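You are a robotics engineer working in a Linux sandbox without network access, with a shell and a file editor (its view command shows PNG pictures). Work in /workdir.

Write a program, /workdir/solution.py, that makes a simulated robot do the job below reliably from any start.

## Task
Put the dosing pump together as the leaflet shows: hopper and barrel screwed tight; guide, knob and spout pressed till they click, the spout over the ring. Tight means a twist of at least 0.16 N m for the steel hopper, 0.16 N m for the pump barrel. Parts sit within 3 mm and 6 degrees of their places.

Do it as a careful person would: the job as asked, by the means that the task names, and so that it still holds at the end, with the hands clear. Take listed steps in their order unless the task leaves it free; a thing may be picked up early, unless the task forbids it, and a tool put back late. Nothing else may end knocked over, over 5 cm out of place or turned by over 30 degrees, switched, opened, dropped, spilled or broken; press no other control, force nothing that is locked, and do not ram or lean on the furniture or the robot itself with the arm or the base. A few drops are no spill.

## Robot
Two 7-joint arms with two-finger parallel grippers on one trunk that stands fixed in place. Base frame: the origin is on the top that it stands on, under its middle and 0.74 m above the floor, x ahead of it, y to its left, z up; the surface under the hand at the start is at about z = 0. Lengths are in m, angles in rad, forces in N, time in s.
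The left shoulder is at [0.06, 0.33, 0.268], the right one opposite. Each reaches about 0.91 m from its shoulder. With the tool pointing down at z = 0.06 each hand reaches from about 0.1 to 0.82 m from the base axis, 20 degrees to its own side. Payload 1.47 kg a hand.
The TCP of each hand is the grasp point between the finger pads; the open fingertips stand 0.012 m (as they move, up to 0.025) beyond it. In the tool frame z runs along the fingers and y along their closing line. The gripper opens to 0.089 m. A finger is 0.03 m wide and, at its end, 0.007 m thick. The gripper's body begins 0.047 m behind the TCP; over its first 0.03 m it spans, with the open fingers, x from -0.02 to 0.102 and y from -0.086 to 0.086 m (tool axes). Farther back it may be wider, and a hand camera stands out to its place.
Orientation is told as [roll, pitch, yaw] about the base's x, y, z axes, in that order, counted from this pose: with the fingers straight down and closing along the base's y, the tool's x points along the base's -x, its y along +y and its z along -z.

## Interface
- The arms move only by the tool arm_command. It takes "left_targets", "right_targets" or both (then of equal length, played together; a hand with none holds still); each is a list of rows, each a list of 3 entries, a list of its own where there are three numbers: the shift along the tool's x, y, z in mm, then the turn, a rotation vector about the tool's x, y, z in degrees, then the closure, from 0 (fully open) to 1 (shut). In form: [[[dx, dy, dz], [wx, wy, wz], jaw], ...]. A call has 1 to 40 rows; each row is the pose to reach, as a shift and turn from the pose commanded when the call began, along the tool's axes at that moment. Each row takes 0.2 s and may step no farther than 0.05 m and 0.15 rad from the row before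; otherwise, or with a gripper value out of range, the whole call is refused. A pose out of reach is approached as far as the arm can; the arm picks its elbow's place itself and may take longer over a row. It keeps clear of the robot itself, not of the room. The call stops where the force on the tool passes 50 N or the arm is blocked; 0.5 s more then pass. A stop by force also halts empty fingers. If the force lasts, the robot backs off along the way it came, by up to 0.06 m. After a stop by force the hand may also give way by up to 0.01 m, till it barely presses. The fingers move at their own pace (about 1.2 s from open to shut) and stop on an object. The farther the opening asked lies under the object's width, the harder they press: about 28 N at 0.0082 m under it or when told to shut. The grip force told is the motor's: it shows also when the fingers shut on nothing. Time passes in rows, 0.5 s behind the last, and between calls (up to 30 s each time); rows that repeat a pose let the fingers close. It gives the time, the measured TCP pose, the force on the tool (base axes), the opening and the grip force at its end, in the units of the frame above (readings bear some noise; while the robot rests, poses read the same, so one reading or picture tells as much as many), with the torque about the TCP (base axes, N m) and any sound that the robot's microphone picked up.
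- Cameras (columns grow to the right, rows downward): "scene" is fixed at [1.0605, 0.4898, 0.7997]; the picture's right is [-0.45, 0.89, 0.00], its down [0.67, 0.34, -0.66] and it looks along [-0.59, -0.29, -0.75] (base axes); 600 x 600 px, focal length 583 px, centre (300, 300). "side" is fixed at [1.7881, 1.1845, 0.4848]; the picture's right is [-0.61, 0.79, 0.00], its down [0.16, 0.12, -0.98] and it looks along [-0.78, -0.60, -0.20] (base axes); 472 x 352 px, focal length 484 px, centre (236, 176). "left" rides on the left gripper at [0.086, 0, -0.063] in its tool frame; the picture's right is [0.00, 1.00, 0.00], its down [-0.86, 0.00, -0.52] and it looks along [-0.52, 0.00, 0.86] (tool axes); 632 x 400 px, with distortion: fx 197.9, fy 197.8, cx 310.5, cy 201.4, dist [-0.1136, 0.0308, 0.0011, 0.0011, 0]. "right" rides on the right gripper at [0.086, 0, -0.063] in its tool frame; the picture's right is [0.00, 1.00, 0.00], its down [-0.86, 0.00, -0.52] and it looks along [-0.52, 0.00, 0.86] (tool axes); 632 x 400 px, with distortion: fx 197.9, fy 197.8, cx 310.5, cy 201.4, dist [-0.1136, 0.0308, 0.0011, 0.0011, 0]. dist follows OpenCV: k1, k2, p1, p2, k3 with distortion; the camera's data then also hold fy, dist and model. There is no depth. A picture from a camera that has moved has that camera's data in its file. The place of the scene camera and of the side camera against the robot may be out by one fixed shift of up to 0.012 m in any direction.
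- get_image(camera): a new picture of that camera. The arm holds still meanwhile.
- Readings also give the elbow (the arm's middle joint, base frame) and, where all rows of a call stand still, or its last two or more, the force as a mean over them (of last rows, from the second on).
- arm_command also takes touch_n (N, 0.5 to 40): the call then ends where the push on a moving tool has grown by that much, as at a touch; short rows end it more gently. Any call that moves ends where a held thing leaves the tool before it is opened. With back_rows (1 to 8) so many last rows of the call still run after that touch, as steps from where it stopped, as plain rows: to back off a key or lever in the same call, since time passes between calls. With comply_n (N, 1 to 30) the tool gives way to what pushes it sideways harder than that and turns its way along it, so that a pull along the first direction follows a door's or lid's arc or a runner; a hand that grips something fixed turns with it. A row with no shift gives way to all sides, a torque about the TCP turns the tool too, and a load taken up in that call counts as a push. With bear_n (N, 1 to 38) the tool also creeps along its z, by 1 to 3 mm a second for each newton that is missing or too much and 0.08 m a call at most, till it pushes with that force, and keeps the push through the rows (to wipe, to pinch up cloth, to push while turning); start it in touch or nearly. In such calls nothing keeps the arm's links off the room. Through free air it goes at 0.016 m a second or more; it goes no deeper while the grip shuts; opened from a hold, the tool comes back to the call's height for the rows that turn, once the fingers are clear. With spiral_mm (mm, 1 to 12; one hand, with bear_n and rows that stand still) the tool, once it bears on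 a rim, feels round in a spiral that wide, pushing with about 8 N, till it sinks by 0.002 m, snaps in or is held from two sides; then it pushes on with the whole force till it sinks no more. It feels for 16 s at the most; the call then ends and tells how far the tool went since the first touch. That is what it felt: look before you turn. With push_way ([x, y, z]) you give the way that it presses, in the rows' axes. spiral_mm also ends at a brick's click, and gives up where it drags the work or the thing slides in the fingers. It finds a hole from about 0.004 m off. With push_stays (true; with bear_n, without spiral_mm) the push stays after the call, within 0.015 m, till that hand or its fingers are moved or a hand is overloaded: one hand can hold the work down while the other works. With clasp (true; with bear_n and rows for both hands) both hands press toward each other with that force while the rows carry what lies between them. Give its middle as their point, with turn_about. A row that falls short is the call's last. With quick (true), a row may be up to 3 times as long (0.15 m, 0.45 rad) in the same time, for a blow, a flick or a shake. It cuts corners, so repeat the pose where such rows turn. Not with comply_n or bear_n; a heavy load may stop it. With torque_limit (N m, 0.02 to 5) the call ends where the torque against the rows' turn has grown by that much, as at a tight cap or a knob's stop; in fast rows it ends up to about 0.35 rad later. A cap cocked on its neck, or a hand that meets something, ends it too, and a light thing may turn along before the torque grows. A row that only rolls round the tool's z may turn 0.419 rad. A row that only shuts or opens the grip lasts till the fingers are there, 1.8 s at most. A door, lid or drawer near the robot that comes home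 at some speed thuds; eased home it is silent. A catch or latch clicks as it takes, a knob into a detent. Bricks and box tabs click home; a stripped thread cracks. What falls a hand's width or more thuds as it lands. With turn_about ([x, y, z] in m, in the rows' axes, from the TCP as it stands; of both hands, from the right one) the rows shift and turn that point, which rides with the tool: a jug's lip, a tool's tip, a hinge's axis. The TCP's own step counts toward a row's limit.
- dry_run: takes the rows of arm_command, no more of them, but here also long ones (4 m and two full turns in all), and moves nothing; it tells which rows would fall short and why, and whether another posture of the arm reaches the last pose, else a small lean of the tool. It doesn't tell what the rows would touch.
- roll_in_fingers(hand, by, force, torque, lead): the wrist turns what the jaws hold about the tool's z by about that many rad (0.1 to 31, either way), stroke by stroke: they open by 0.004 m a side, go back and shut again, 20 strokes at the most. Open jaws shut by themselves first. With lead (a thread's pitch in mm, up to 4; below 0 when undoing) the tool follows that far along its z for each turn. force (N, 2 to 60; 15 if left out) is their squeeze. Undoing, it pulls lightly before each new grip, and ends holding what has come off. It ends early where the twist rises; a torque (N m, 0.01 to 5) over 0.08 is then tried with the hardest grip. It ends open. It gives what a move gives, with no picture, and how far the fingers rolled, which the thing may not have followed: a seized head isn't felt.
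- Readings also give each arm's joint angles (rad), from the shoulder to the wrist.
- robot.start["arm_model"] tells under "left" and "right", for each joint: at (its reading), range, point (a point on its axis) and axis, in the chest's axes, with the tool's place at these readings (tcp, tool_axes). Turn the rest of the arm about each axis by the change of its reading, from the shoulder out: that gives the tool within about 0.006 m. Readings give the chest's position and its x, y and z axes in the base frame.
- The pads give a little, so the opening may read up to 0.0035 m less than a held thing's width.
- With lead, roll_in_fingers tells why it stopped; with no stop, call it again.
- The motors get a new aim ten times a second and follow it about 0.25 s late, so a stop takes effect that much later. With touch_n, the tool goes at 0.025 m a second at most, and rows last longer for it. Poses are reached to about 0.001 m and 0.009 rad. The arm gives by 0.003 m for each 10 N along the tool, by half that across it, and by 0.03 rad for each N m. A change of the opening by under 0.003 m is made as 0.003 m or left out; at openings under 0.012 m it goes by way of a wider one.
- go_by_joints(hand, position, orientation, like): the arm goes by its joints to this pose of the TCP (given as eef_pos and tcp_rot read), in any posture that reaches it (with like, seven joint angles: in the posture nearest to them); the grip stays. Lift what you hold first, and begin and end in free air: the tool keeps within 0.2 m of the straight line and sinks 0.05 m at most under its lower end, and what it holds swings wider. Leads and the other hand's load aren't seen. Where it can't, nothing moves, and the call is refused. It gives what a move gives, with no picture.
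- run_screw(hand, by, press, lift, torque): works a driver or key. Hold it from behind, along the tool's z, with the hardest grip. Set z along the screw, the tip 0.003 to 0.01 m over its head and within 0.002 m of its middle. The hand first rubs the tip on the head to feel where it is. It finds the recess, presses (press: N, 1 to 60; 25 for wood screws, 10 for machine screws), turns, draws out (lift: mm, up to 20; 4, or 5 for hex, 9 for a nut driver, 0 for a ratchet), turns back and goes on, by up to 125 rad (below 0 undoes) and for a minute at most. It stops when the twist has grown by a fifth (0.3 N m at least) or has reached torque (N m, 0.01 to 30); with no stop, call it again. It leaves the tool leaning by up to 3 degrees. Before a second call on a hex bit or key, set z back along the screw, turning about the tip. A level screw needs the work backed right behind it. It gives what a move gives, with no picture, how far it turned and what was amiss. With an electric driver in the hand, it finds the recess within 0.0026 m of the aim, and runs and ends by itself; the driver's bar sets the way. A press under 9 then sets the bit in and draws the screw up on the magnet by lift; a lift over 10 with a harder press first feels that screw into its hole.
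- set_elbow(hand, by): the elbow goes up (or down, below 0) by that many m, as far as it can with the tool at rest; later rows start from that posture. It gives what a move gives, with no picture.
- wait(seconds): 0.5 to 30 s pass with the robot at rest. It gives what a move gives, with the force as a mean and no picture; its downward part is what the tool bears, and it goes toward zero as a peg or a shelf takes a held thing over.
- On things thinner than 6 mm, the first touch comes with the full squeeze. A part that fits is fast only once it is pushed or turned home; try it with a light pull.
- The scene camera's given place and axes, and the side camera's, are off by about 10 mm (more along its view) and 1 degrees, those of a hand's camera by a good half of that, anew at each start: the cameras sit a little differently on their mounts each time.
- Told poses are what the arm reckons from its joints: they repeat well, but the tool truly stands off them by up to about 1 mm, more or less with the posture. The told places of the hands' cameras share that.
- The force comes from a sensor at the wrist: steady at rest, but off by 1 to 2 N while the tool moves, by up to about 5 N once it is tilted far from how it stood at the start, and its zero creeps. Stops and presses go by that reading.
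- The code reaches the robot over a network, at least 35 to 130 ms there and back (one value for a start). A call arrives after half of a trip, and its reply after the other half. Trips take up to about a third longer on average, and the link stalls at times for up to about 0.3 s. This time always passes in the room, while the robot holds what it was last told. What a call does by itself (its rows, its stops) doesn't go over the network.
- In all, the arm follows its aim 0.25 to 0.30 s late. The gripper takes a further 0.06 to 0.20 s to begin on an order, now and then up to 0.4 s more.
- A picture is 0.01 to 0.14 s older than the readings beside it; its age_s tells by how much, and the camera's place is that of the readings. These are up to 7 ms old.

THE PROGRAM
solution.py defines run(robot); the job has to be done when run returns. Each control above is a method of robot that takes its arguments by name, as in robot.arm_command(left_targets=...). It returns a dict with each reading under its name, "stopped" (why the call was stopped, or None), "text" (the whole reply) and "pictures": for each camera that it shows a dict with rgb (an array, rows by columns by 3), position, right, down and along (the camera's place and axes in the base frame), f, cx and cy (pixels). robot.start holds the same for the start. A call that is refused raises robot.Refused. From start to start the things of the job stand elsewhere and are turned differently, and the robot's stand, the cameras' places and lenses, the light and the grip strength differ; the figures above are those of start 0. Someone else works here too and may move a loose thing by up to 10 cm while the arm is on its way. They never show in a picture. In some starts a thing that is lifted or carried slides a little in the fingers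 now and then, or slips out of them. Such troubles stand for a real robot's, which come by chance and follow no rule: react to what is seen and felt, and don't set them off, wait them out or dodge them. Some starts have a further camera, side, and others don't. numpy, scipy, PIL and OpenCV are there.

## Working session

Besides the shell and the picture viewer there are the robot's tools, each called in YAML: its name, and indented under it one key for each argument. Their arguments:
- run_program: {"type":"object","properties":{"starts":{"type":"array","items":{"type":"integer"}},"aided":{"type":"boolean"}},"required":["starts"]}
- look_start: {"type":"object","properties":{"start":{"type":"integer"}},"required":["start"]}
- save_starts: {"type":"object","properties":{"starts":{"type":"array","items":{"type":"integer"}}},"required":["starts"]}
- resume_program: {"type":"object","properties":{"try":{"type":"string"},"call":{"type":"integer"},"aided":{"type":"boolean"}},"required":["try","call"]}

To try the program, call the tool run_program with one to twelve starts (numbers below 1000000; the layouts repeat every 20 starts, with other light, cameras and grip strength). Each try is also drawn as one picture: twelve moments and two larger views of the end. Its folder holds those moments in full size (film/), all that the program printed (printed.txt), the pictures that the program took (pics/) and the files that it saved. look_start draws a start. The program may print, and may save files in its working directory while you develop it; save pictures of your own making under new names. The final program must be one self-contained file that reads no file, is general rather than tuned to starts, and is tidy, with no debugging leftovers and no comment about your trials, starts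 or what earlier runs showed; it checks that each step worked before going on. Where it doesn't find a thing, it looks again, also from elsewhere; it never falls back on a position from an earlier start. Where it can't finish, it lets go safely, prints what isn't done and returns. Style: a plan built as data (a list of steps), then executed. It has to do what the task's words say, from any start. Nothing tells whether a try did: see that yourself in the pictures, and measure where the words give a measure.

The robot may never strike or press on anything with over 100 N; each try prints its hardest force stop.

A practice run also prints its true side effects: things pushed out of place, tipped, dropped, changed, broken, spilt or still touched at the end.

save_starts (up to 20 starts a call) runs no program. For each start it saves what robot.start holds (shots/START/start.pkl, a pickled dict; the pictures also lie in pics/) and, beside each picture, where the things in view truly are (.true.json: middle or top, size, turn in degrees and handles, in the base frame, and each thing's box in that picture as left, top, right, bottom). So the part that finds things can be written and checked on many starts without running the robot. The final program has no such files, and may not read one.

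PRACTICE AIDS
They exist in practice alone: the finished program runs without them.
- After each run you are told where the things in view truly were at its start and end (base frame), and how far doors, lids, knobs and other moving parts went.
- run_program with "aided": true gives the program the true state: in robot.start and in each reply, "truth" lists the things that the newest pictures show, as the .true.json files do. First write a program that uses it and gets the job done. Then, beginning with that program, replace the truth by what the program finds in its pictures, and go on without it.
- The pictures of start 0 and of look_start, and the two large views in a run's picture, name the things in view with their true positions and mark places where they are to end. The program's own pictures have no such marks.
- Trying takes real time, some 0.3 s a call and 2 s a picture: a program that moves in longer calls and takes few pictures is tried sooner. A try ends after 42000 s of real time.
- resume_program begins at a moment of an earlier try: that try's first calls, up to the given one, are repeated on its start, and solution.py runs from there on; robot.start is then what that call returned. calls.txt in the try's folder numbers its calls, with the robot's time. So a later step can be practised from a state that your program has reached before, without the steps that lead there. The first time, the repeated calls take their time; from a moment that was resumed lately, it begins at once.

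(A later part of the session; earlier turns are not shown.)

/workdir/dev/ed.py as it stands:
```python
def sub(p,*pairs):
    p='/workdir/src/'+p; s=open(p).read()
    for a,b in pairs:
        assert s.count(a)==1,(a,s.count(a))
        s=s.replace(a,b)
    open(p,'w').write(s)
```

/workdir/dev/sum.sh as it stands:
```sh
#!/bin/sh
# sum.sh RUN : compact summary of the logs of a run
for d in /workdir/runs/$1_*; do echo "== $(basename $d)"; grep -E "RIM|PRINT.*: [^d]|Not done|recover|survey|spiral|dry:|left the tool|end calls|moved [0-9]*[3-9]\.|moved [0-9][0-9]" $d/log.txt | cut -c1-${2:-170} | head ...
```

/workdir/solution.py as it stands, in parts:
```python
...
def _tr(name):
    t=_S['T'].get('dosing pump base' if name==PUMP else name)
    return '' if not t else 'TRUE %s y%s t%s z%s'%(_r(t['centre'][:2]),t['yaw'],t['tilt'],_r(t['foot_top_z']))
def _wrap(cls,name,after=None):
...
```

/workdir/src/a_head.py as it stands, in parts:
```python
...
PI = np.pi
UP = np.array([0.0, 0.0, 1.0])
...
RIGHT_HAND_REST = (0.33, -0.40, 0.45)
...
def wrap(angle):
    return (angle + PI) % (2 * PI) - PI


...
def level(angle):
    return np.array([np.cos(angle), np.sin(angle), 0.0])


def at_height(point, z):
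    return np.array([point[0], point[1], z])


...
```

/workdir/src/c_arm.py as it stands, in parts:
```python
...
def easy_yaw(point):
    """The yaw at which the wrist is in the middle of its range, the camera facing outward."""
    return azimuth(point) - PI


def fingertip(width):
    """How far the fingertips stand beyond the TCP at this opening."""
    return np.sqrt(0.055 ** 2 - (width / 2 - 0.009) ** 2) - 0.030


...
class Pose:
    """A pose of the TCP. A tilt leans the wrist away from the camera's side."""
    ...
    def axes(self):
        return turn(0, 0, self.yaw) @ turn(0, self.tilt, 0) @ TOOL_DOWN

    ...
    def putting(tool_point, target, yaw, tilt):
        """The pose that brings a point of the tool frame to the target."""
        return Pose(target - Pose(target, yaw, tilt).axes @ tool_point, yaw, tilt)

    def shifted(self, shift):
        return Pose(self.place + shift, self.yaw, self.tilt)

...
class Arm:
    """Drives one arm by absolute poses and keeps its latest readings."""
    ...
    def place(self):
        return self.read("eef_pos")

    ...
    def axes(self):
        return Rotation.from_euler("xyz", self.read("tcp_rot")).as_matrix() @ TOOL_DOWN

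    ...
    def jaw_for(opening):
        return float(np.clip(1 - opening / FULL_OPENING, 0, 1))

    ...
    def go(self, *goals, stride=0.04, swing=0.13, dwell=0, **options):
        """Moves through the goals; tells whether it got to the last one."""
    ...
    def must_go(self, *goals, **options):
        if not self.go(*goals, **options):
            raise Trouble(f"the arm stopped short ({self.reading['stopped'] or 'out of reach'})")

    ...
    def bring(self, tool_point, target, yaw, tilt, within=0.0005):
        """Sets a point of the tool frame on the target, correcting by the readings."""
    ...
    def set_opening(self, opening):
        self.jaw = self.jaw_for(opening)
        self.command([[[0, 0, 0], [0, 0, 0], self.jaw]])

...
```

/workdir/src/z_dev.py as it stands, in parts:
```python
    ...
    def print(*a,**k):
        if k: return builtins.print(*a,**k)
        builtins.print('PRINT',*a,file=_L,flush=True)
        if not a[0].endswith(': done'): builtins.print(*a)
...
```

```bash
cd /workdir; ls runs/024_start7/pics | sed -n '118,135p' | tr '\n' ' '; echo; ls runs/024_start1/pics | tail -16 | tr '\n' ' '; echo; ls dev/src_old; grep -n -i "spout" dev/src_old/*task* dev/src_old/*head* | head -20; ls runs/016_start15; grep -i -h "spout" runs/01[56]_start*/log.txt runs/01[56]_start*/printed.txt 2>/dev/null | cut -c1-170 | head -40
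```

```text
385_left.png 387_left.json 387_left.png 391_left.json 391_left.png 394_left.json 394_left.png 405_left.json 405_left.png 408_left.json 408_left.png 410_left.json 410_left.png 422_left.json 422_left.png 424_left.json 424_left.png 429_left.json 
381_left.json 381_left.png 383_left.json 383_left.png 394_left.json 394_left.png 396_left.json 396_left.png 402_left.json 402_left.png 410_left.json 410_left.png 417_left.json 417_left.png 426_left.json 426_left.png 
a_head.py
b_sight.py
b_truth.py
build_aided.sh
c_arm.py
d_task.py
dev/src_old/d_task.py:63:        if step.part == "filling spout":
dev/src_old/d_task.py:144:        yaw = grip.yaw + wrap(place.yaw + PI - grip.yaw) if step.part == "filling spout" else grip.yaw
dev/src_old/d_task.py:177:            yaw = over.yaw + (wrap(self.base.yaw + PI / 2 - over.yaw) if step.part == "filling spout" else 0.0)
dev/src_old/d_task.py:277:        if step.part == "filling spout":
dev/src_old/d_task.py:309:        "rod guide": [(0.0195, 0.015)], "piston knob": [(0.015, 0.024)], "filling spout": [(0.028, 0.056)]}
dev/src_old/a_head.py:26:SPOUT_SEAT = (0.066, 0.020)
dev/src_old/a_head.py:58:    Step("filling spout", "click", SPOUT_SEAT, 0.078, 0.065, 0.064, 0.007, 0.030, 0.0362, 0.0, (0.62, 0.72)),
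calls.txt
film
film.png
pics
printed.txt
shots.pkl
solution.py
== filling spout
  filling spout above t 505.4 p [0.2496, 0.2417, 0.1494] y-1.57 t0.62 F [0.3, 0.1, -0.6] T [0.0, 0.02, 0.0] w 0.03 q [0.1, -0.6, 0.7, 2.7, -0.1, 1.3, 2.3]   
  filling spout near t 506.5 p [0.2499, 0.2606, 0.1277] y-1.57 t0.62 F [0.4, -0.4, -0.3] T [0.05, 0.03, 0.01] w 0.03 q [0.1, -0.6, 0.7, 2.8, -0.1, 1.2, 2.3]   
  filling spout gripped t 511.4 p [0.2495, 0.2605, 0.0869] y-1.57 t0.62 F [0.3, -0.3, -0.5] T [0.03, 0.05, 0.02] w 0.0063 q [0.1, -0.4, 0.8, 2.9, -0.2, 1.0, 2.4]   
  filling spout aside t 515.9 p [0.397, 0.2485, 0.2774] y-2.20 t0.62 F [0.1, -0.2, -0.8] T [0.01, -0.01, 0.01] w 0.0063 q [0.1, -0.6, 0.4, 2.5, -0.4, 1.1, 1.6]   
   hold filling spout [-0.0244  0.      0.0598] [-0.0244 -0.0007  0.0593] 1
  filling spout over t 518.0 p [0.4325, 0.296, 0.1517] y-2.20 t0.62 F [0.0, -0.3, -0.7] T [0.02, -0.03, 0.0] w 0.0063 q [-0.1, -0.3, 0.4, 2.7, -0.8, 0.7, 1.8]   
   hold filling spout [-0.0244  0.      0.0598] [-0.0292 -0.0006  0.0624] 5
  filling spout fitted t 549.7 p [0.4143, 0.2697, 0.1696] y-2.18 t0.62 F [0.1, -0.2, -0.3] T [0.01, -0.01, 0.0] w 0.05 q [-0.0, -0.4, 0.5, 2.7, -0.6, 0.8, 1.8]   
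== filling spout
  filling spout above t 515.8 p [0.2489, 0.2412, 0.151] y-1.57 t0.62 F [0.3, -0.3, -0.1] T [0.06, 0.03, 0.04] w 0.0304 q [0.2, -0.6, 0.7, 2.7, -0.1, 1.3, 2.3]   
  filling spout near t 517.0 p [0.249, 0.26, 0.1286] y-1.57 t0.62 F [0.1, -0.3, -0.1] T [0.05, 0.01, 0.02] w 0.0304 q [0.1, -0.6, 0.7, 2.8, -0.1, 1.2, 2.3]   
  filling spout gripped t 522.7 p [0.2502, 0.2606, 0.0877] y-1.57 t0.62 F [0.1, 0.1, -0.2] T [0.04, -0.04, 0.0] w 0.0064 q [0.1, -0.4, 0.8, 2.9, -0.2, 1.0, 2.4]   
  filling spout aside t 529.1 p [0.4581, 0.3436, 0.2791] y-3.32 t0.62 F [0.4, -0.4, -0.5] T [0.03, 0.04, -0.01] w 0.0064 q [0.5, -0.8, -0.6, 2.7, -0.6, 0.6, 0.2]   
   hold filling spout [-0.0254 -0.      0.0602] [-0.0264 -0.0001  0.0599] 2
  filling spout over t 531.2 p [0.518, 0.3319, 0.1544] y-3.32 t0.62 F [0.1, -0.5, -0.3] T [0.06, 0.04, 0.02] w 0.0064 q [0.9, -0.2, -1.0, 2.7, -0.4, -0.0, 0.1]   
   hold filling spout [-0.0254 -0.      0.0602] [-0.0264  0.0002  0.0602] 2
  filling spout fitted t 547.3 p [0.4896, 0.3373, 0.1758] y-3.31 t0.62 F [-0.2, -0.2, 0.0] T [0.03, -0.01, 0.0] w 0.0499 q [0.6, -0.4, -0.7, 2.8, -0.5, 0.0, 0.1]   
== filling spout
== filling spout
  filling spout above t 499.1 p [0.2567, 0.2408, 0.149] y-1.59 t0.62 F [0.4, 0.0, 0.2] T [-0.02, 0.05, 0.05] w 0.0299 q [0.4, -0.5, 0.4, 2.7, -0.3, 1.3, 2.4]   
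  filling spout near t 500.2 p [0.2573, 0.2596, 0.1273] y-1.59 t0.62 F [0.2, -0.3, -0.4] T [0.05, 0.04, 0.05] w 0.0299 q [0.4, -0.5, 0.4, 2.8, -0.3, 1.2, 2.4]   
  filling spout gripped t 508.8 p [0.2575, 0.2595, 0.0879] y-1.59 t0.62 F [0.5, 0.1, 0.0] T [-0.01, 0.03, 0.05] w 0.0064 q [0.3, -0.3, 0.5, 2.8, -0.3, 1.1, 2.5]   
  filling spout aside t 514.1 p [0.4435, 0.2277, 0.279] y-2.72 t0.62 F [-0.1, -0.4, -0.9] T [0.04, -0.02, 0.04] w 0.0064 q [0.5, -0.6, -0.0, 2.6, -0.7, 0.8, 1.3]   
   hold filling spout [-0.0251 -0.      0.0605] [-0.0248 -0.      0.0598] 1
  filling spout over t 516.3 p [0.4997, 0.2531, 0.1539] y-2.72 t0.62 F [0.2, -0.7, -1.2] T [0.09, 0.0, 0.07] w 0.0064 q [0.3, -0.2, -0.0, 2.6, -1.1, 0.4, 1.6]   
   hold filling spout [-0.0251 -0.      0.0605] [-0.0255  0.0012  0.0602] 1
  filling spout fitted t 531.4 p [0.4733, 0.2402, 0.168] y-2.72 t0.62 F [0.3, -0.4, -0.6] T [0.06, -0.01, 0.06] w 0.0499 q [0.3, -0.3, -0.0, 2.7, -1.0, 0.5, 1.6]   
== filling spout
  filling spout above t 519.9 p [0.2503, 0.2424, 0.1506] y-1.57 t0.62 F [-0.5, 0.3, -0.3] T [-0.01, -0.06, -0.05] w 0.0296 q [-0.3, -1.0, 1.2, 2.7, 0.3, 1.3, 1.9]   
  filling spout near t 521.1 p [0.2504, 0.2609, 0.1282] y-1.57 t0.62 F [-0.6, 0.6, -0.5] T [-0.03, -0.06, -0.05] w 0.0296 q [-0.3, -1.0, 1.2, 2.8, 0.4, 1.3, 1.8]   
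  filling spout gripped t 530.2 p [0.2489, 0.2606, 0.0883] y-1.57 t0.62 F [-0.8, 0.6, -0.4] T [0.01, -0.05, -0.05] w 0.0065 q [-0.4, -0.9, 1.3, 2.8, 0.4, 1.1, 1.9]   
== filling spout
  filling spout above t 466.8 p [0.2516, 0.2227, 0.1505] y-1.50 t0.62 F [-1.8, -1.1, 0.8] T [0.06, -0.23, -0.16] w 0.0304 q [0.0, -0.5, 0.8, 2.7, -0.1, 1.3, 2.4]   
  filling spout near t 468.0 p [0.2513, 0.2415, 0.1284] y-1.50 t0.62 F [-1.8, -1.0, 0.3] T [0.08, -0.24, -0.17] w 0.0304 q [0.0, -0.5, 0.8, 2.7, -0.1, 1.2, 2.4]   
  filling spout gripped t 474.5 p [0.2505, 0.2416, 0.0879] y-1.50 t0.62 F [-1.7, -1.0, 0.5] T [0.09, -0.24, -0.17] w 0.0065 q [-0.1, -0.4, 0.9, 2.8, -0.1, 1.1, 2.5]   
  filling spout aside t 482.1 p [0.4616, 0.3558, 0.278] y-3.60 t0.62 F [1.7, 0.1, -0.5] T [0.01, 0.19, -0.06] w 0.0065 q [0.7, -0.9, -0.8, 2.6, -0.5, 0.6, -0.2]   
   hold filling spout [-0.0253  0.      0.0604] [-0.0257 -0.0005  0.0602] 1
  filling spout over t 484.1 p [0.5147, 0.329, 0.1535] y-3.60 t0.62 F [1.8, -0.2, -0.6] T [0.01, 0.21, -0.05] w 0.0065 q [1.2, -0.4, -1.3, 2.7, -0.4, 0.1, -0.3]   
   hold filling spout [-0.0253  0.      0.0604] [-0.0255 -0.0003  0.0598] 1
```

```bash
cd /workdir; for d in runs/01[56]_start*; do echo $(basename $d) $(grep -h "hold " $d/printed.txt | python3 -c "
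import sys,re,numpy as np
for l in sys.stdin:
    m=re.match(r'\s*hold (.*?) \[(.*?)\] \[(.*?)\] (\S+)',l)
    if not m: continue
    a,b=(np.array(x.split(),float) for x in m.group(2,3)); d=np.linalg.norm(a-b)*1000
    if d>1.6: print(m.group(1).split()[1],'%.1f/%s'%(d,m.group(4)),end='; ')
"); done; python3 - <<'E'
import cv2,numpy as np
a=cv2.imread('/workdir/runs/024_start7/pics/385_left.png'); 
import glob
f7=sorted(glob.glob('/workdir/runs/024_start7/pics/*_left.png'))[60:64]; f1=sorted(glob.glob('/workdir/runs/024_start1/pics/*_left.png'))[54:58]
print(f7,f1)
def c(f): return cv2.resize(cv2.imread(f)[110:360,190:430],None,fx=1.6,fy=1.6,interpolation=cv2.INTER_CUBIC)
cv2.imwrite('/workdir/dev/o.png',np.vstack([np.hstack([c(f) for f in f7]),np.hstack([c(f) for f in f1])]))
E
```

```text
015_start2 hopper 5.7/0; barrel 1.6/1; knob 2.5/0; spout 5.5/5;
015_start3 valve 1.8/0; valve 1.8/0; hopper 1.9/0; hopper 2.1/0; lid 2.1/0;
015_start6
015_start7 barrel 1.8/2; guide 1.7/1;
016_start1
016_start10
016_start11
016_start12
016_start13
016_start14 hopper 3.9/1;
016_start15
016_start16
016_start17
016_start18 barrel 3.8/1; spout 5.3/6;
016_start19
016_start6
['/workdir/runs/024_start7/pics/408_left.png', '/workdir/runs/024_start7/pics/410_left.png', '/workdir/runs/024_start7/pics/422_left.png', '/workdir/runs/024_start7/pics/424_left.png'] ['/workdir/runs/024_start1/pics/381_left.png', '/workdir/runs/024_start1/pics/383_left.png', '/workdir/runs/024_start1/pics/394_left.png', '/workdir/runs/024_start1/pics/396_left.png']
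```

View /workdir/dev/o.png

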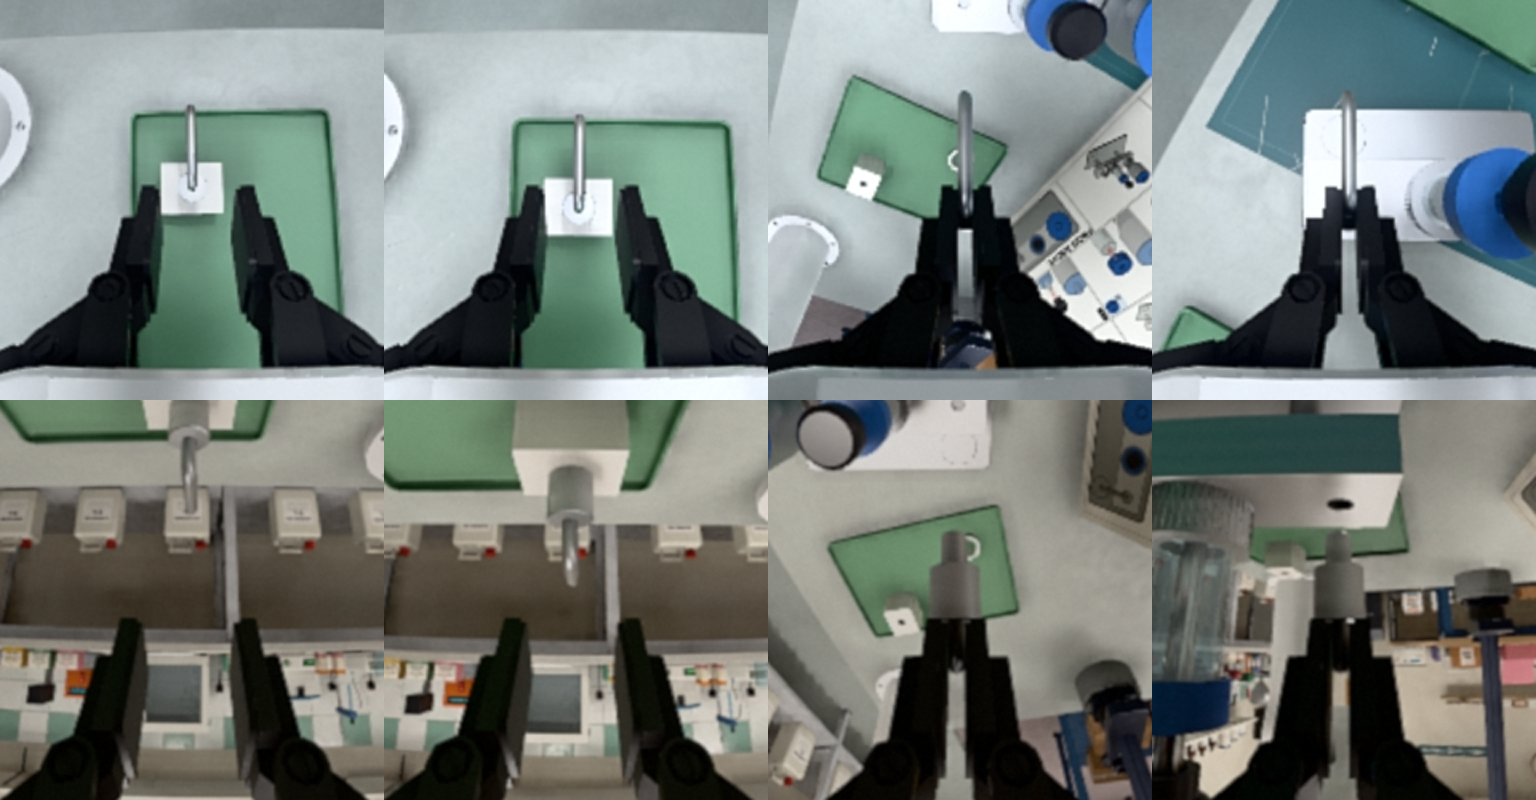

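```bash
cd /workdir; grep -h mount runs/024*/log.txt; sed -n '1,/attempt steel/p' runs/024_start7/log.txt | cut -c1-200; grep -A0 -B2 "spot pump base" runs/024_start7/log.txt | grep -v "^--" | sed -n '14,70p' | grep -E "follow|spot" | cut -c1-120
```

```text
  mount [2.2, -6.0, 7.1, 5.9, -1.9, -4.0]
  mount [2.3, 0.7, 7.7, 1.9, -2.5, -3.3]
  mount [3.5, -2.4, -13.2, -4.2, 0.4, 3.0]
  mount [0.3, 0.4, 6.5, 4.1, 5.7, -5.2]
  mount [1.2, 1.3, 0.2, -10.2, -1.9, -2.1]
  mount [0.2, -0.2, -11.9, -7.8, 0.9, -3.0]
#1 attempt inlet valve
#1 survey 
     FIND [339.6, 172.6, 4.0] y0.0 share 0.39
     FIND [133.9, 88.7, 4.0] y0.0 share 0.29
     FIND [819.3, 294.0, 4.0] y0.0 share 0.28
     FIND [260.0, 170.9, 4.0] y0.0 share 0.30
     FIND [332.1, 169.3, 4.0] y0.0 share 0.37
     FIND [340.3, 233.1, 4.0] y0.0 share 0.35
     FIND [245.3, 46.8, 4.0] y-0.0 share 0.33
     FIND [266.4, 272.6, 24.5] y-178.0 share 0.33
     FIND [283.2, 24.5, 0.0] y-7.1 share 0.20
  mount [0.2, -0.2, -11.9, -7.8, 0.9, -3.0]
     follow 9 [336.1, 172.1, 4.0] y-0.0 share 0.35
     FIND [740.8, 316.7, 4.0] y0.0 share 0.47
     follow 9 [125.6, 81.1, 4.0] y0.0 share 0.29
     FIND [804.2, 191.3, 4.0] y0.0 share 0.44
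     follow 9 [819.4, 293.5, 4.0] y0.0 share 0.44
     follow 9 [250.8, 167.7, 4.0] y0.0 share 0.52
     follow 9 [330.9, 167.1, 4.0] y0.0 share 0.58
     follow 9 [333.3, 231.7, 4.0] y0.0 share 0.80
     follow 9 [242.9, 42.4, 4.0] y-0.0 share 0.34
     FIND [334.3, 298.3, 4.0] y0.0 share 0.68
     follow 9 [257.6, 272.1, 24.5] y178.2 share 0.62
     follow 9 [285.0, 25.5, 0.0] y-7.9 share 0.19
     FIND [559.2, 205.8, 0.0] y115.9 share 0.44
    grip Way(tilt=0.0, facing=None) swivel 0.00
     follow 1 [742.4, 316.0, 4.0] y0.0 share 0.48
    spot inlet valve pic 10 moved 1.7 TRUE [744.0, 318.0] y174.0 t0 z[4.0, 32.0]
     follow 1 [744.5, 315.8, 4.0] y0.0 share 0.44
     follow 2 [742.5, 315.9, 4.0] y0.0 share 0.44
    spot inlet valve pic 11 moved 0.2 TRUE [744.0, 318.0] y174.0 t0 z[4.0, 32.0]
#24 grip 
   #30 t74 touch_=6 p [742.0, 316.1, 43.9] rot [0.0, -0.0, 3.12] F [0.1, -0.2, -0.2] Tz 0.00 w34.8   
#32 carry 
     follow 1 [558.3, 205.7, 0.0] y115.9 share 0.44
    spot pump base pic 12 moved 1.0 TRUE [561.0, 207.0] y116.0 t0 z[0.0, 90.0]
     follow 1 [559.2, 205.3, 0.0] y116.5 share 0.54
     follow 2 [558.6, 205.7, 0.0] y116.2 share 0.46
    spot pump base pic 13 moved 0.7 TRUE [561.0, 207.0] y116.0 t0 z[0.0, 90.0]
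#40 lower 
   #41 t89 touch_=3 p [568.3, 142.7, 127.0] rot [0.0, 0.0, 2.78] F [-0.2, 0.1, -0.4] Tz 0.01 w12.8 foot [568.8, 142.4, 87.1] w 1 (left hand): the force on the too 
    RIM inlet valve [568.8, 142.4, 87.1] seat [568.1, 141.2, 78.0] TRUE [570.0, 142.0] y153.0 t1 z[87.0, 116.0]
     follow 1 [559.3, 205.1, 0.0] y116.4 share 0.64
    spot pump base pic 14 moved 1.1 TRUE [561.0, 207.0] y116.0 t0 z[0.0, 90.0]
   #47 t94 touch_=3 p [568.8, 141.6, 128.4] rot [0.0, 0.0, 2.78] F [-0.4, 0.0, 0.0] Tz -0.01 w12.8 foot [569.2, 141.3, 88.5] w 1 (left hand): the force on the too 
    RIM inlet valve [569.2, 141.3, 88.5] seat [568.9, 140.7, 78.0] TRUE [571.0, 141.0] y153.0 t1 z[89.0, 117.0]
     follow 1 [559.4, 205.1, 0.0] y116.4 share 0.63
    spot pump base pic 15 moved 0.1 TRUE [561.0, 207.0] y116.0 t0 z[0.0, 90.0]
   #52 t98 touch_=3 p [568.5, 141.8, 128.2] rot [-0.0, -0.0, 2.78] F [-0.5, 0.2, 0.3] Tz 0.00 w12.8 foot [568.9, 141.8, 88.3] w 1 (left hand): the force on the too 
    RIM inlet valve [568.9, 141.8, 88.3] seat [569.1, 140.7, 78.0] TRUE [571.0, 141.0] y153.0 t1 z[88.0, 117.0]
   #53 t104 bear_n=5 spiral=4 p [568.9, 142.8, 117.6] rot [0.0, -0.01, 2.78] F [-0.4, -0.2, 0.3] Tz 0.00 w12.8 foot [569.1, 142.7, 77.7] w 4 (left hand): it sank and bears ag ['the left tool went sinc
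   #54 t105 touch_=3 p [568.9, 142.9, 117.6] rot [0.0, -0.01, 2.78] F [-0.4, 0.0, 0.5] Tz 0.00 w12.8 foot [569.1, 142.8, 77.7] w 1 (left hand): the force on the too 
    DOWN inlet valve [569.1, 142.8, 77.7] seat [569.1, 140.7, 78.0] TRUE [571.0, 142.0] y153.0 t1 z[78.0, 106.0]
#56 inspect 
     follow 1 [559.0, 205.0, 0.0] y116.3 share 0.61
    spot pump base pic 16 moved 0.6 TRUE [561.0, 207.0] y116.0 t0 z[0.0, 90.0]
     rise -1.6 share 0.43 TRUE [571.0, 142.0] y152.0 t0 z[78.0, 106.0]
PRINT inlet valve: done
#57 attempt steel hopper
     follow 1 [559.0, 205.0, 0.0] y116.3 share 0.61
    spot pump base pic 16 moved 0.6 TRUE [561.0, 207.0] y116.0 t0 z[0.0, 90.0]
     follow 1 [558.9, 205.7, 0.0] y116.1 share 0.39
    spot pump base pic 19 moved 0.9 TRUE [561.0, 207.0] y116.0 t0 z[0.0, 90.0]
     follow 1 [559.1, 205.9, 0.0] y116.3 share 0.84
     follow 2 [559.0, 205.8, 0.0] y116.2 share 0.49
    spot pump base pic 20 moved 0.3 TRUE [561.0, 207.0] y116.0 t0 z[0.0, 90.0]
     follow 1 [559.5, 205.7, 0.0] y116.0 share 0.64
    spot pump base pic 21 moved 0.7 TRUE [561.0, 207.0] y116.0 t0 z[0.0, 90.0]
     follow 1 [558.5, 205.4, 0.0] y116.1 share 0.73
    spot pump base pic 22 moved 1.2 TRUE [561.0, 207.0] y116.0 t0 z[0.0, 90.0]
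     follow 1 [559.2, 205.4, 0.0] y116.0 share 0.51
    spot pump base pic 25 moved 0.8 TRUE [561.0, 207.0] y116.0 t0 z[0.0, 90.0]
     follow 1 [559.2, 206.0, 0.0] y116.2 share 0.66
     follow 2 [559.2, 205.5, 0.0] y116.1 share 0.56
    spot pump base pic 26 moved 0.2 TRUE [561.0, 207.0] y116.0 t0 z[0.0, 90.0]
     follow 1 [559.4, 205.3, 0.0] y116.1 share 0.64
    spot pump base pic 28 moved 0.3 TRUE [561.0, 207.0] y116.0 t0 z[0.0, 90.0]
     follow 1 [559.5, 205.7, 0.0] y116.1 share 0.63
    spot pump base pic 30 moved 0.4 TRUE [561.0, 207.0] y116.0 t0 z[0.0, 90.0]
     follow 1 [559.5, 205.4, 0.0] y116.1 share 0.65
    spot pump base pic 31 moved 0.5 TRUE [561.0, 207.0] y116.0 t0 z[0.0, 90.0]
     follow 1 [559.3, 204.7, 0.0] y115.8 share 0.40
    spot pump base pic 34 moved 1.1 TRUE [561.0, 207.0] y116.0 t0 z[0.0, 90.0]
     follow 1 [559.9, 205.9, 0.0] y115.7 share 0.53
     follow 2 [559.7, 205.6, 0.0] y115.7 share 0.42
    spot pump base pic 35 moved 1.0 TRUE [561.0, 207.0] y116.0 t0 z[0.0, 90.0]
     follow 1 [559.8, 206.3, 0.0] y115.6 share 0.53
    spot pump base pic 37 moved 1.0 TRUE [561.0, 207.0] y116.0 t0 z[0.0, 90.0]
     follow 1 [559.4, 208.5, 0.0] y116.8 share 0.45
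    spot pump base pic 38 moved 3.7 TRUE [561.0, 207.0] y116.0 t0 z[0.0, 90.0]
     follow 1 [558.7, 208.7, 0.0] y116.6 share 0.45
    spot pump base pic 39 moved 0.9 TRUE [561.0, 207.0] y116.0 t0 z[0.0, 90.0]
     follow 1 [558.7, 206.4, 0.0] y116.1 share 0.37
    spot pump base pic 42 moved 3.0 TRUE [561.0, 207.0] y116.0 t0 z[0.0, 90.0]
     follow 2 [558.8, 206.1, 0.0] y115.9 share 0.38
    spot pump base pic 43 moved 0.5 TRUE [561.0, 207.0] y116.0 t0 z[0.0, 90.0]
     follow 1 [559.3, 205.9, 0.0] y115.7 share 0.36
    spot pump base pic 44 moved 0.8 TRUE [561.0, 207.0] y116.0 t0 z[0.0, 90.0]
     follow 1 [560.0, 207.2, 0.0] y116.1 share 0.36
    spot pump base pic 47 moved 2.1 TRUE [561.0, 207.0] y116.0 t0 z[0.0, 90.0]
```

```bash
cd /workdir
cat > dev/x_slide.py <<'E'

def run(robot):
    T={}
    def tr(o):
        t=o.get('truth') or []
        for x in (t['things'] if isinstance(t,dict) else t): T[x['name']]=x
    tr(robot.start)
    right = Arm(robot, "right", robot.start)
    right.go(Pose(at_height(right.place, RIGHT_HAND_REST[2]), 0.0, 0.0), Pose(np.array(RIGHT_HAND_REST), 0.0, 0.0))
    arm=Arm(robot,'left',right.reading)
    s=T['filling spout']; yaw=np.radians(s['yaw']); back=level(yaw+PI/2)
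    foot=at_height(np.array(s['centre'])+.023*back,.0245)
    th=.58; hy=easy_yaw(foot); hy+=wrap(yaw-PI/2-hy)
    corner=foot+CORNER[0]*back+CORNER[1]*UP
    g=Pose.putting(np.array([.015,0,fingertip(CORNER[2])]),corner,hy,-th)
    arm.jaw=arm.jaw_for(.035)
    arm.must_go(Pose(np.array([.35,.25,.28]),hy,0),g.shifted(.08*UP))
    arm.bring(np.zeros(3),g.place+.03*UP,g.yaw,g.tilt); print(arm.go(arm.aim.shifted(-.03*UP),touch_n=6))
    arm.set_opening(0); print('w',arm.width)
    last=None
    def rep(tag):
        nonlocal last
        o=robot.get_image(camera='left'); tr(o); s=T['filling spout']
        R=arm.axes@Pose(UP,-PI/2,-th).axes.T
        c=np.round(1000*R.T@(np.array(s['centre'])-arm.place),1); z=np.round(1000*(np.array(s['foot_top_z'])-arm.place[2]),1)
        if last is None or np.abs(c-last[0]).max()>1.3 or abs(s['tilt']-last[1])>1: print(tag,'t%.0f'%arm.reading['clock'],c.tolist(),z.tolist(),'tilt',s['tilt'],'w %.1f'%(1000*arm.width)); last=c,s['tilt']
    rep('grip'); arm.go(arm.aim.shifted(.03*UP),stride=.01); rep('lift')
    arm.go(arm.aim.shifted(.15*UP)); rep('up')
    for i in range(24):
        ok=arm.go(Pose(np.array([(.5,.33)[i%2],.3,.27]),hy,-th)); rep(i)
        if arm.width<.003: print('lost'); break
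E
cat src/a_head.py src/c_arm.py dev/x_slide.py > solution.py; echo "CORNER=(0.003,0.0353,0.0064)" >> solution.py
```

```text
(no output)
```

run_program:
  starts: [2,14,18]
  aided: true

```text
start 2: the program ran to its end; ended at 75 s after 61 calls; force stops 0; side effects: filler spout is still touched; picture: runs/025_start2/film.png
truly, at the start (base frame, m): dosing pump base middle [0.506, 0.285, 0.045], turned 144.0 degrees; inlet valve middle [0.712, 0.292, 0.018], turned -178.0 degrees; pump piston middle [0.325, 0.17, 0.056], turned 180.0 degrees; hopper lid middle [0.793, 0.28, 0.018], turned -178.0 degrees; steel hopper middle [0.792, 0.175, 0.053], turned -178.0 degrees; pump barrel middle [0.245, 0.17, 0.042], turned 180.0 degrees; rod guide middle [0.327, 0.235, 0.012], turned 180.0 degrees; piston knob middle [0.327, 0.302, 0.016], turned 180.0 degrees; filling spout middle [0.25, 0.298, 0.052], turned 180.0 degrees; dosing pump leaflet middle [0.414, -0.06, 0.133], turned 174.0 degrees; washed pump tray middle [0.285, 0.23, 0.02], turned 180.0 degrees
truly, at the end (base frame, m): dosing pump base middle [0.506, 0.285, 0.045], turned 144.0 degrees; inlet valve middle [0.712, 0.292, 0.018], turned -178.0 degrees; pump piston middle [0.325, 0.17, 0.056], turned 180.0 degrees; hopper lid middle [0.793, 0.28, 0.018], turned -178.0 degrees; steel hopper middle [0.792, 0.175, 0.053], turned -178.0 degrees; pump barrel middle [0.245, 0.17, 0.042], turned 180.0 degrees; rod guide middle [0.327, 0.235, 0.012], turned 180.0 degrees; piston knob middle [0.327, 0.302, 0.016], turned 180.0 degrees; filling spout middle [0.329, 0.32, 0.226], turned -180.0 degrees; washed pump tray middle [0.285, 0.23, 0.02], turned 180.0 degrees; dosing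 pump leaflet middle [0.414, -0.06, 0.133], turned 174.0 degrees
True
w 0.0063
grip t20 [0.3, -26.8, -36.8] [-64.7, -8.7] tilt 1 w 6.3
5 t35 [0.0, -22.7, -42.0] [-68.9, -14.9] tilt 0 w 6.3
7 t40 [-0.5, -18.6, -44.1] [-73.0, -15.0] tilt 3 w 6.3
23 t75 [0.7, -20.0, -44.0] [-73.0, -16.0] tilt 3 w 6.3

start 14: the program ran to its end; ended at 74 s after 59 calls; force stops 0; side effects: filler spout is still touched; picture: runs/025_start14/film.png
truly, at the start (base frame, m): dosing pump base middle [0.517, 0.195, 0.045], turned -59.0 degrees; inlet valve middle [0.7, 0.322, 0.018], turned -173.0 degrees; pump piston middle [0.329, 0.164, 0.056], turned -175.0 degrees; hopper lid middle [0.781, 0.316, 0.018], turned -173.0 degrees; steel hopper middle [0.789, 0.211, 0.053], turned -173.0 degrees; pump barrel middle [0.25, 0.158, 0.042], turned -175.0 degrees; rod guide middle [0.326, 0.229, 0.012], turned -175.0 degrees; piston knob middle [0.321, 0.296, 0.016], turned -175.0 degrees; filling spout middle [0.244, 0.286, 0.052], turned -175.0 degrees; dosing pump leaflet middle [0.456, -0.073, 0.133], turned -178.0 degrees; washed pump tray middle [0.285, 0.221, 0.02], turned -175.0 degrees
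truly, at the end (base frame, m): dosing pump base middle [0.517, 0.195, 0.045], turned -59.0 degrees; inlet valve middle [0.7, 0.322, 0.018], turned -173.0 degrees; pump piston middle [0.329, 0.164, 0.056], turned -175.0 degrees; hopper lid middle [0.781, 0.316, 0.018], turned -173.0 degrees; steel hopper middle [0.789, 0.211, 0.053], turned -173.0 degrees; pump barrel middle [0.249, 0.158, 0.042], turned -175.0 degrees; rod guide middle [0.326, 0.229, 0.012], turned -175.0 degrees; piston knob middle [0.32, 0.296, 0.016], turned -175.0 degrees; filling spout middle [0.329, 0.325, 0.232], turned -175.0 degrees; washed pump tray middle [0.284, 0.221, 0.02], turned -175.0 degrees; dosing pump leaflet middle [0.456, -0.073, 0.133], turned -178.0 degrees
True
w 0.0064
grip t14 [-0.4, -26.5, -36.9] [-64.0, -9.0] tilt 1 w 6.4
9 t41 [-0.1, -25.1, -38.7] [-65.8, -11.8] tilt 0 w 6.4

start 18: the program ran to its end; ended at 83 s after 63 calls; force stops 0; side effects: filler spout is still touched; picture: runs/025_start18/film.png
truly, at the start (base frame, m): dosing pump base middle [0.48, 0.183, 0.045], turned 91.0 degrees; inlet valve middle [0.674, 0.301, 0.018], turned -172.0 degrees; pump piston middle [0.325, 0.17, 0.056], turned 180.0 degrees; hopper lid middle [0.755, 0.297, 0.018], turned -172.0 degrees; steel hopper middle [0.764, 0.192, 0.053], turned -172.0 degrees; pump barrel middle [0.245, 0.17, 0.042], turned 180.0 degrees; rod guide middle [0.327, 0.235, 0.012], turned 180.0 degrees; piston knob middle [0.327, 0.302, 0.016], turned 180.0 degrees; filling spout middle [0.25, 0.298, 0.052], turned 180.0 degrees; dosing pump leaflet middle [0.461, -0.098, 0.133], turned 166.0 degrees; washed pump tray middle [0.285, 0.23, 0.02], turned 180.0 degrees
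truly, at the end (base frame, m): dosing pump base middle [0.481, 0.183, 0.045], turned 91.0 degrees; inlet valve middle [0.674, 0.301, 0.018], turned -172.0 degrees; pump piston middle [0.373, 0.164, 0.009], turned 57.0 degrees; hopper lid middle [0.755, 0.297, 0.018], turned -172.0 degrees; steel hopper middle [0.764, 0.192, 0.053], turned -172.0 degrees; pump barrel middle [0.349, 0.116, 0.02], turned -115.0 degrees; rod guide middle [0.397, 0.358, 0.016], turned -133.0 degrees; piston knob middle [0.435, 0.398, 0.023], turned 68.0 degrees; filling spout middle [0.327, 0.338, 0.246], turned -175.0 degrees; washed pump tray middle [0.367, 0.337, 0.024], turned 137.0 degrees
True
w 0.0064
grip t23 [-0.4, -28.0, -36.9] [-66.0, -9.0] tilt 2 w 6.4
lift t24 [1.0, -31.1, -34.8] [-65.8, -3.8] tilt 6 w 6.4
up t26 [4.5, -37.8, -23.1] [-65.2, 18.8] tilt 39 w 6.8
18 t71 [3.0, -37.8, -23.6] [-65.6, 18.4] tilt 38 w 6.8
```

View /workdir/runs/025_start18/film.png

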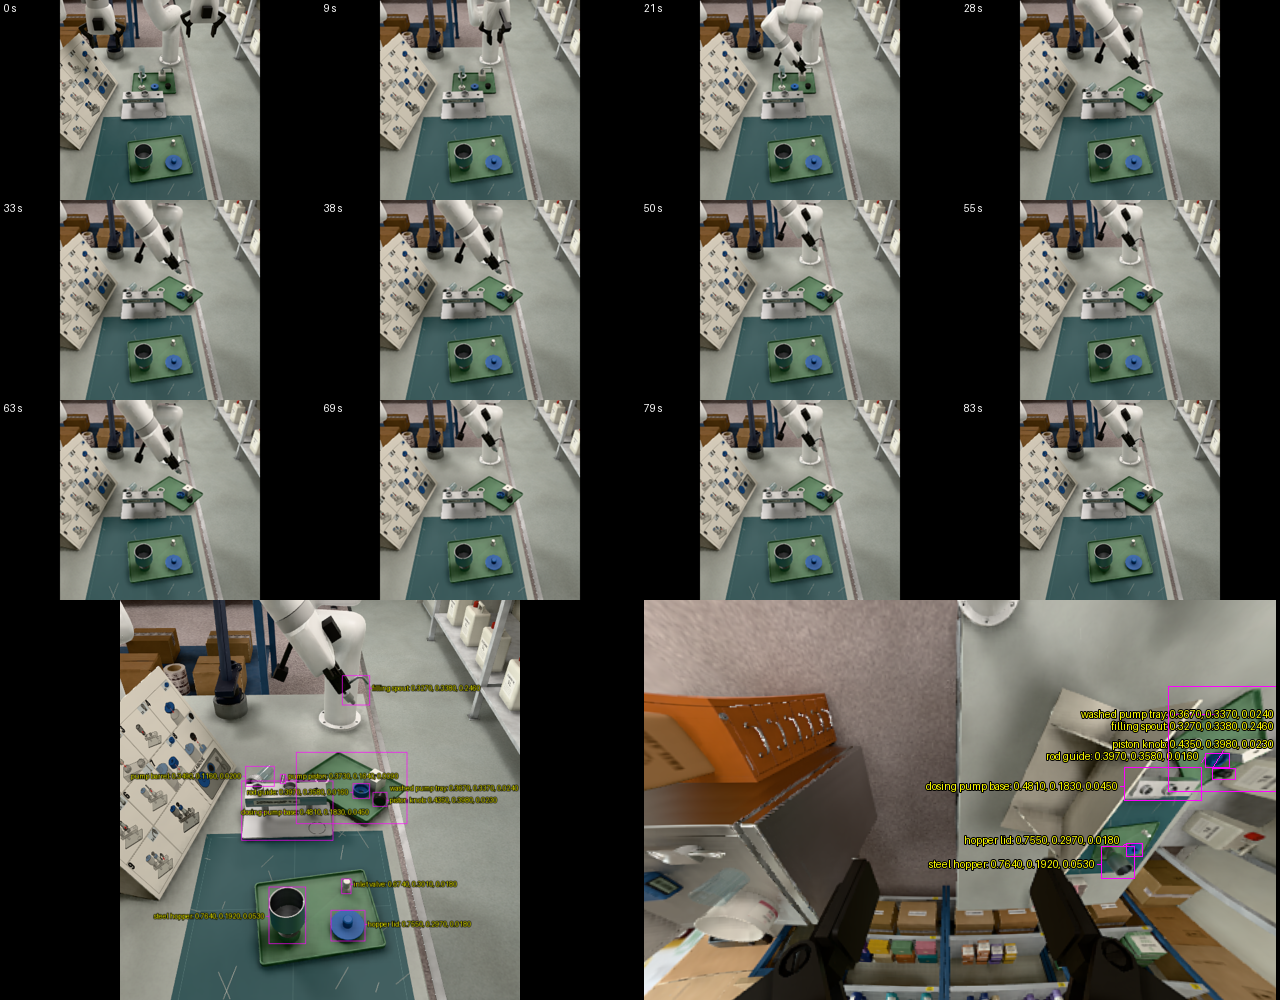

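```bash
cd /workdir; head -24 runs/025_start18/calls.txt | cut -c1-260; ls runs/025_start18/pics | head -30 | tr '\n' ' '
```

```text
1 4.2 s arm_command
2 9.2 s arm_command
3 13.8 s arm_command
4 15.0 s arm_command
5 16.0 s arm_command
6 17.2 s arm_command
7 18.2 s arm_command
8 19.2 s arm_command
9 21.1 s arm_command
10 22.7 s arm_command
11 22.8 s get_image
12 24.0 s arm_command
13 24.1 s get_image
14 25.5 s arm_command
15 25.6 s get_image
16 27.8 s arm_command
17 27.9 s get_image
18 30.3 s arm_command
19 30.4 s get_image
20 32.8 s arm_command
21 33.0 s get_image
22 35.4 s arm_command
23 35.5 s get_image
24 37.9 s arm_command
000_left.json 000_left.png 000_right.json 000_right.png 000_scene.json 000_scene.png 000_side.json 000_side.png 014_left.json 014_left.png 016_left.json 016_left.png 018_left.json 018_left.png 021_left.json 021_left.png 023_left.json 023_left.png 026_left.json 026_left.png 028_left.json 028_left.png 031_left.json 031_left.png 033_left.json 033_left.png 035_left.json 035_left.png 038_left.json 038_left.png 
```

```bash
cd /workdir; grep -hE -B1 "hold (steel hopper|hopper lid|piston knob|pump barrel|filling)" runs/015_start2/printed.txt runs/016_start18/printed.txt runs/016_start14/printed.txt | grep -E "hold|over" | cut -c1-110 | grep -A1 over | grep -v "^--"
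```

```text
(no output)
```

```bash
cd /workdir; grep -hE "hold .*(hopper|lid|knob|barrel|spout)" runs/015_start2/printed.txt runs/015_start3/printed.txt runs/016_start18/printed.txt runs/016_start14/printed.txt | cut -c1-110 | python3 -c "
import sys,re,numpy as np
for l in sys.stdin:
    m=re.match(r'\s*hold (.*?) \[(.*?)\] \[(.*?)\] (\S+)',l)
    a,b=(np.array(x.split(),float)*1000 for x in m.group(2,3))
    if np.linalg.norm(a-b)>1.6: print(m.group(1),a.round(1),(b-a).round(1),m.group(4))
"
```

```text
steel hopper [-20.3   0.   86.6] [-1.6  0.3  5.5] 0
pump barrel [ 0.2  0.  81.7] [ 1.3 -0.8  0.6] 1
piston knob [ 0.6  0.  35.8] [ 0.3 -0.6  2.4] 0
filling spout [-24.4   0.   59.8] [-4.8 -0.6  2.6] 5
steel hopper [-19.8  -0.   86.6] [-1.  -0.3  1.6] 0
steel hopper [-19.8  -0.   86.6] [-1.7 -0.5  1.1] 0
hopper lid [-5.1 -0.  39.7] [-1.8 -0.1  1. ] 0
pump barrel [-0.2 -0.  82.6] [ 0.7 -0.1  3.7] 1
filling spout [-26.1   0.   60.5] [-4.9  0.1  1.9] 6
steel hopper [-19.5   0.   86.2] [-0.8 -0.   3.8] 1
```

```bash
cd /workdir; sed -i 's/arm.go(arm.aim.shifted(.03\*UP),stride=.01); rep(.lift.)/ok=arm.go(arm.aim.shifted(.03*UP),touch_n=3); rep("lift"); print(ok,arm.force)\n    if not ok: return/; s/arm.jaw_for(.035)/arm.jaw_for(.04)/' dev/x_slide.py; cat src/a_head.py src/c_arm.py dev/x_slide.py > solution.py; echo "CORNER=(0.007,0.0165,0.0185)" >> solution.py
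```

```text
(no output)
```

run_program:
  starts: [2,7,18,15]
  aided: true

```text
start 2: the program ran to its end; ended at 79 s after 63 calls; force stops 0; side effects: filler spout is still touched; picture: runs/026_start2/film.png
truly, at the start (base frame, m): dosing pump base middle [0.506, 0.285, 0.045], turned 144.0 degrees; inlet valve middle [0.712, 0.292, 0.018], turned -178.0 degrees; pump piston middle [0.325, 0.17, 0.056], turned 180.0 degrees; hopper lid middle [0.793, 0.28, 0.018], turned -178.0 degrees; steel hopper middle [0.792, 0.175, 0.053], turned -178.0 degrees; pump barrel middle [0.245, 0.17, 0.042], turned 180.0 degrees; rod guide middle [0.327, 0.235, 0.012], turned 180.0 degrees; piston knob middle [0.327, 0.302, 0.016], turned 180.0 degrees; filling spout middle [0.25, 0.298, 0.052], turned 180.0 degrees; dosing pump leaflet middle [0.414, -0.06, 0.133], turned 174.0 degrees; washed pump tray middle [0.285, 0.23, 0.02], turned 180.0 degrees
truly, at the end (base frame, m): dosing pump base middle [0.506, 0.285, 0.045], turned 144.0 degrees; inlet valve middle [0.712, 0.292, 0.018], turned -178.0 degrees; pump piston middle [0.325, 0.17, 0.056], turned -180.0 degrees; hopper lid middle [0.793, 0.28, 0.018], turned -178.0 degrees; steel hopper middle [0.792, 0.175, 0.053], turned -178.0 degrees; pump barrel middle [0.245, 0.17, 0.042], turned 180.0 degrees; rod guide middle [0.327, 0.235, 0.012], turned -180.0 degrees; piston knob middle [0.327, 0.302, 0.016], turned -180.0 degrees; filling spout middle [0.325, 0.33, 0.25], turned -172.0 degrees; washed pump tray middle [0.285, 0.23, 0.02], turned -180.0 degrees; dosing pump leaflet middle [0.414, -0.06, 0.133], turned 174.0 degrees
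True
w 0.0191
grip t22 [-0.2, -31.5, -19.1] [-45.9, 9.1] tilt 2 w 19.1
True [ 0.3  0.6 -0.6]
4 t35 [1.5, -31.4, -20.3] [-49.1, 8.9] tilt 4 w 18.9
13 t56 [3.3, -31.1, -21.3] [-52.1, 9.9] tilt 6 w 18.9

start 7: the program ran to its end; ended at 79 s after 59 calls; force stops 0; side effects: filler spout is still touched; picture: runs/026_start7/film.png
truly, at the start (base frame, m): dosing pump base middle [0.561, 0.207, 0.045], turned 116.0 degrees; inlet valve middle [0.744, 0.318, 0.018], turned 174.0 degrees; pump piston middle [0.332, 0.168, 0.056], turned 179.0 degrees; hopper lid middle [0.823, 0.295, 0.018], turned 174.0 degrees; steel hopper middle [0.807, 0.191, 0.053], turned 174.0 degrees; pump barrel middle [0.252, 0.169, 0.042], turned 179.0 degrees; rod guide middle [0.335, 0.233, 0.012], turned 179.0 degrees; piston knob middle [0.335, 0.3, 0.016], turned 179.0 degrees; filling spout middle [0.258, 0.297, 0.052], turned 179.0 degrees; dosing pump leaflet middle [0.4, -0.063, 0.133], turned 173.0 degrees; washed pump tray middle [0.293, 0.228, 0.02], turned 179.0 degrees
truly, at the end (base frame, m): dosing pump base middle [0.561, 0.207, 0.045], turned 116.0 degrees; inlet valve middle [0.744, 0.318, 0.018], turned 174.0 degrees; pump piston middle [0.332, 0.168, 0.056], turned 179.0 degrees; hopper lid middle [0.823, 0.295, 0.018], turned 174.0 degrees; steel hopper middle [0.807, 0.191, 0.053], turned 174.0 degrees; pump barrel middle [0.252, 0.169, 0.042], turned 179.0 degrees; rod guide middle [0.335, 0.233, 0.012], turned 179.0 degrees; piston knob middle [0.335, 0.3, 0.016], turned 179.0 degrees; filling spout middle [0.332, 0.331, 0.253], turned 180.0 degrees; washed pump tray middle [0.293, 0.228, 0.02], turned 179.0 degrees; dosing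 pump leaflet middle [0.4, -0.063, 0.133], turned 173.0 degrees
True
w 0.0187
grip t19 [0.1, -31.0, -17.9] [-45.9, 10.1] tilt 1 w 18.7
True [ 0.5  0.1 -0.6]
11 t52 [-1.3, -31.6, -17.6] [-45.7, 10.3] tilt 1 w 18.7

start 18: the program ran to its end; ended at 80 s after 60 calls; force stops 0; side effects: filler spout is still touched; picture: runs/026_start18/film.png
truly, at the start (base frame, m): dosing pump base middle [0.48, 0.183, 0.045], turned 91.0 degrees; inlet valve middle [0.674, 0.301, 0.018], turned -172.0 degrees; pump piston middle [0.325, 0.17, 0.056], turned 180.0 degrees; hopper lid middle [0.755, 0.297, 0.018], turned -172.0 degrees; steel hopper middle [0.764, 0.192, 0.053], turned -172.0 degrees; pump barrel middle [0.245, 0.17, 0.042], turned 180.0 degrees; rod guide middle [0.327, 0.235, 0.012], turned 180.0 degrees; piston knob middle [0.327, 0.302, 0.016], turned 180.0 degrees; filling spout middle [0.25, 0.298, 0.052], turned 180.0 degrees; dosing pump leaflet middle [0.461, -0.098, 0.133], turned 166.0 degrees; washed pump tray middle [0.285, 0.23, 0.02], turned 180.0 degrees
truly, at the end (base frame, m): dosing pump base middle [0.48, 0.183, 0.045], turned 91.0 degrees; inlet valve middle [0.674, 0.301, 0.018], turned -172.0 degrees; pump piston middle [0.325, 0.17, 0.056], turned 180.0 degrees; hopper lid middle [0.755, 0.297, 0.018], turned -172.0 degrees; steel hopper middle [0.764, 0.192, 0.053], turned -172.0 degrees; pump barrel middle [0.245, 0.17, 0.042], turned 179.0 degrees; rod guide middle [0.327, 0.235, 0.012], turned 180.0 degrees; piston knob middle [0.327, 0.302, 0.016], turned 180.0 degrees; filling spout middle [0.333, 0.331, 0.251], turned 175.0 degrees; washed pump tray middle [0.285, 0.23, 0.02], turned 180.0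 degrees
True
w 0.0192
grip t20 [-0.3, -31.7, -18.0] [-46.0, 10.0] tilt 1 w 19.2
True [ 1.2  1.2 -0.7]
13 t55 [-0.5, -31.4, -19.6] [-48.7, 9.3] tilt 4 w 18.8
22 t77 [-2.3, -30.4, -19.9] [-48.9, 10.1] tilt 4 w 18.8

start 15: the program ran to its end; ended at 75 s after 59 calls; force stops 0; side effects: filler spout is still touched; picture: runs/026_start15/film.png
truly, at the start (base frame, m): dosing pump base middle [0.495, 0.245, 0.045], turned 55.0 degrees; inlet valve middle [0.74, 0.298, 0.018], turned -173.0 degrees; pump piston middle [0.325, 0.17, 0.056], turned 180.0 degrees; hopper lid middle [0.821, 0.293, 0.018], turned -173.0 degrees; steel hopper middle [0.829, 0.188, 0.053], turned -173.0 degrees; pump barrel middle [0.245, 0.17, 0.042], turned 180.0 degrees; rod guide middle [0.327, 0.235, 0.012], turned 180.0 degrees; piston knob middle [0.327, 0.302, 0.016], turned 180.0 degrees; filling spout middle [0.25, 0.298, 0.052], turned -180.0 degrees; dosing pump leaflet middle [0.46, -0.045, 0.133], turned -170.0 degrees; washed pump tray middle [0.285, 0.23, 0.02], turned 180.0 degrees
truly, at the end (base frame, m): dosing pump base middle [0.495, 0.245, 0.045], turned 55.0 degrees; inlet valve middle [0.74, 0.298, 0.018], turned -173.0 degrees; pump piston middle [0.325, 0.17, 0.056], turned -180.0 degrees; hopper lid middle [0.821, 0.293, 0.018], turned -173.0 degrees; steel hopper middle [0.829, 0.188, 0.053], turned -173.0 degrees; pump barrel middle [0.245, 0.17, 0.042], turned 180.0 degrees; rod guide middle [0.327, 0.235, 0.012], turned -180.0 degrees; piston knob middle [0.327, 0.302, 0.016], turned -180.0 degrees; filling spout middle [0.334, 0.33, 0.249], turned 171.0 degrees; washed pump tray middle [0.285, 0.23, 0.02], turned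 -180.0 degrees; dosing pump leaflet middle [0.46, -0.045, 0.133], turned -170.0 degrees
True
w 0.0188
grip t18 [-0.3, -31.1, -18.3] [-46.3, 9.7] tilt 1 w 18.8
True [ 0.1 -0.2 -0.7]
up t22 [-1.3, -30.7, -19.4] [-48.4, 9.6] tilt 3 w 18.8
6 t37 [-2.7, -30.2, -19.4] [-48.4, 9.6] tilt 4 w 18.8
19 t66 [-3.7, -30.5, -21.0] [-52.0, 10.0] tilt 7 w 18.8
```

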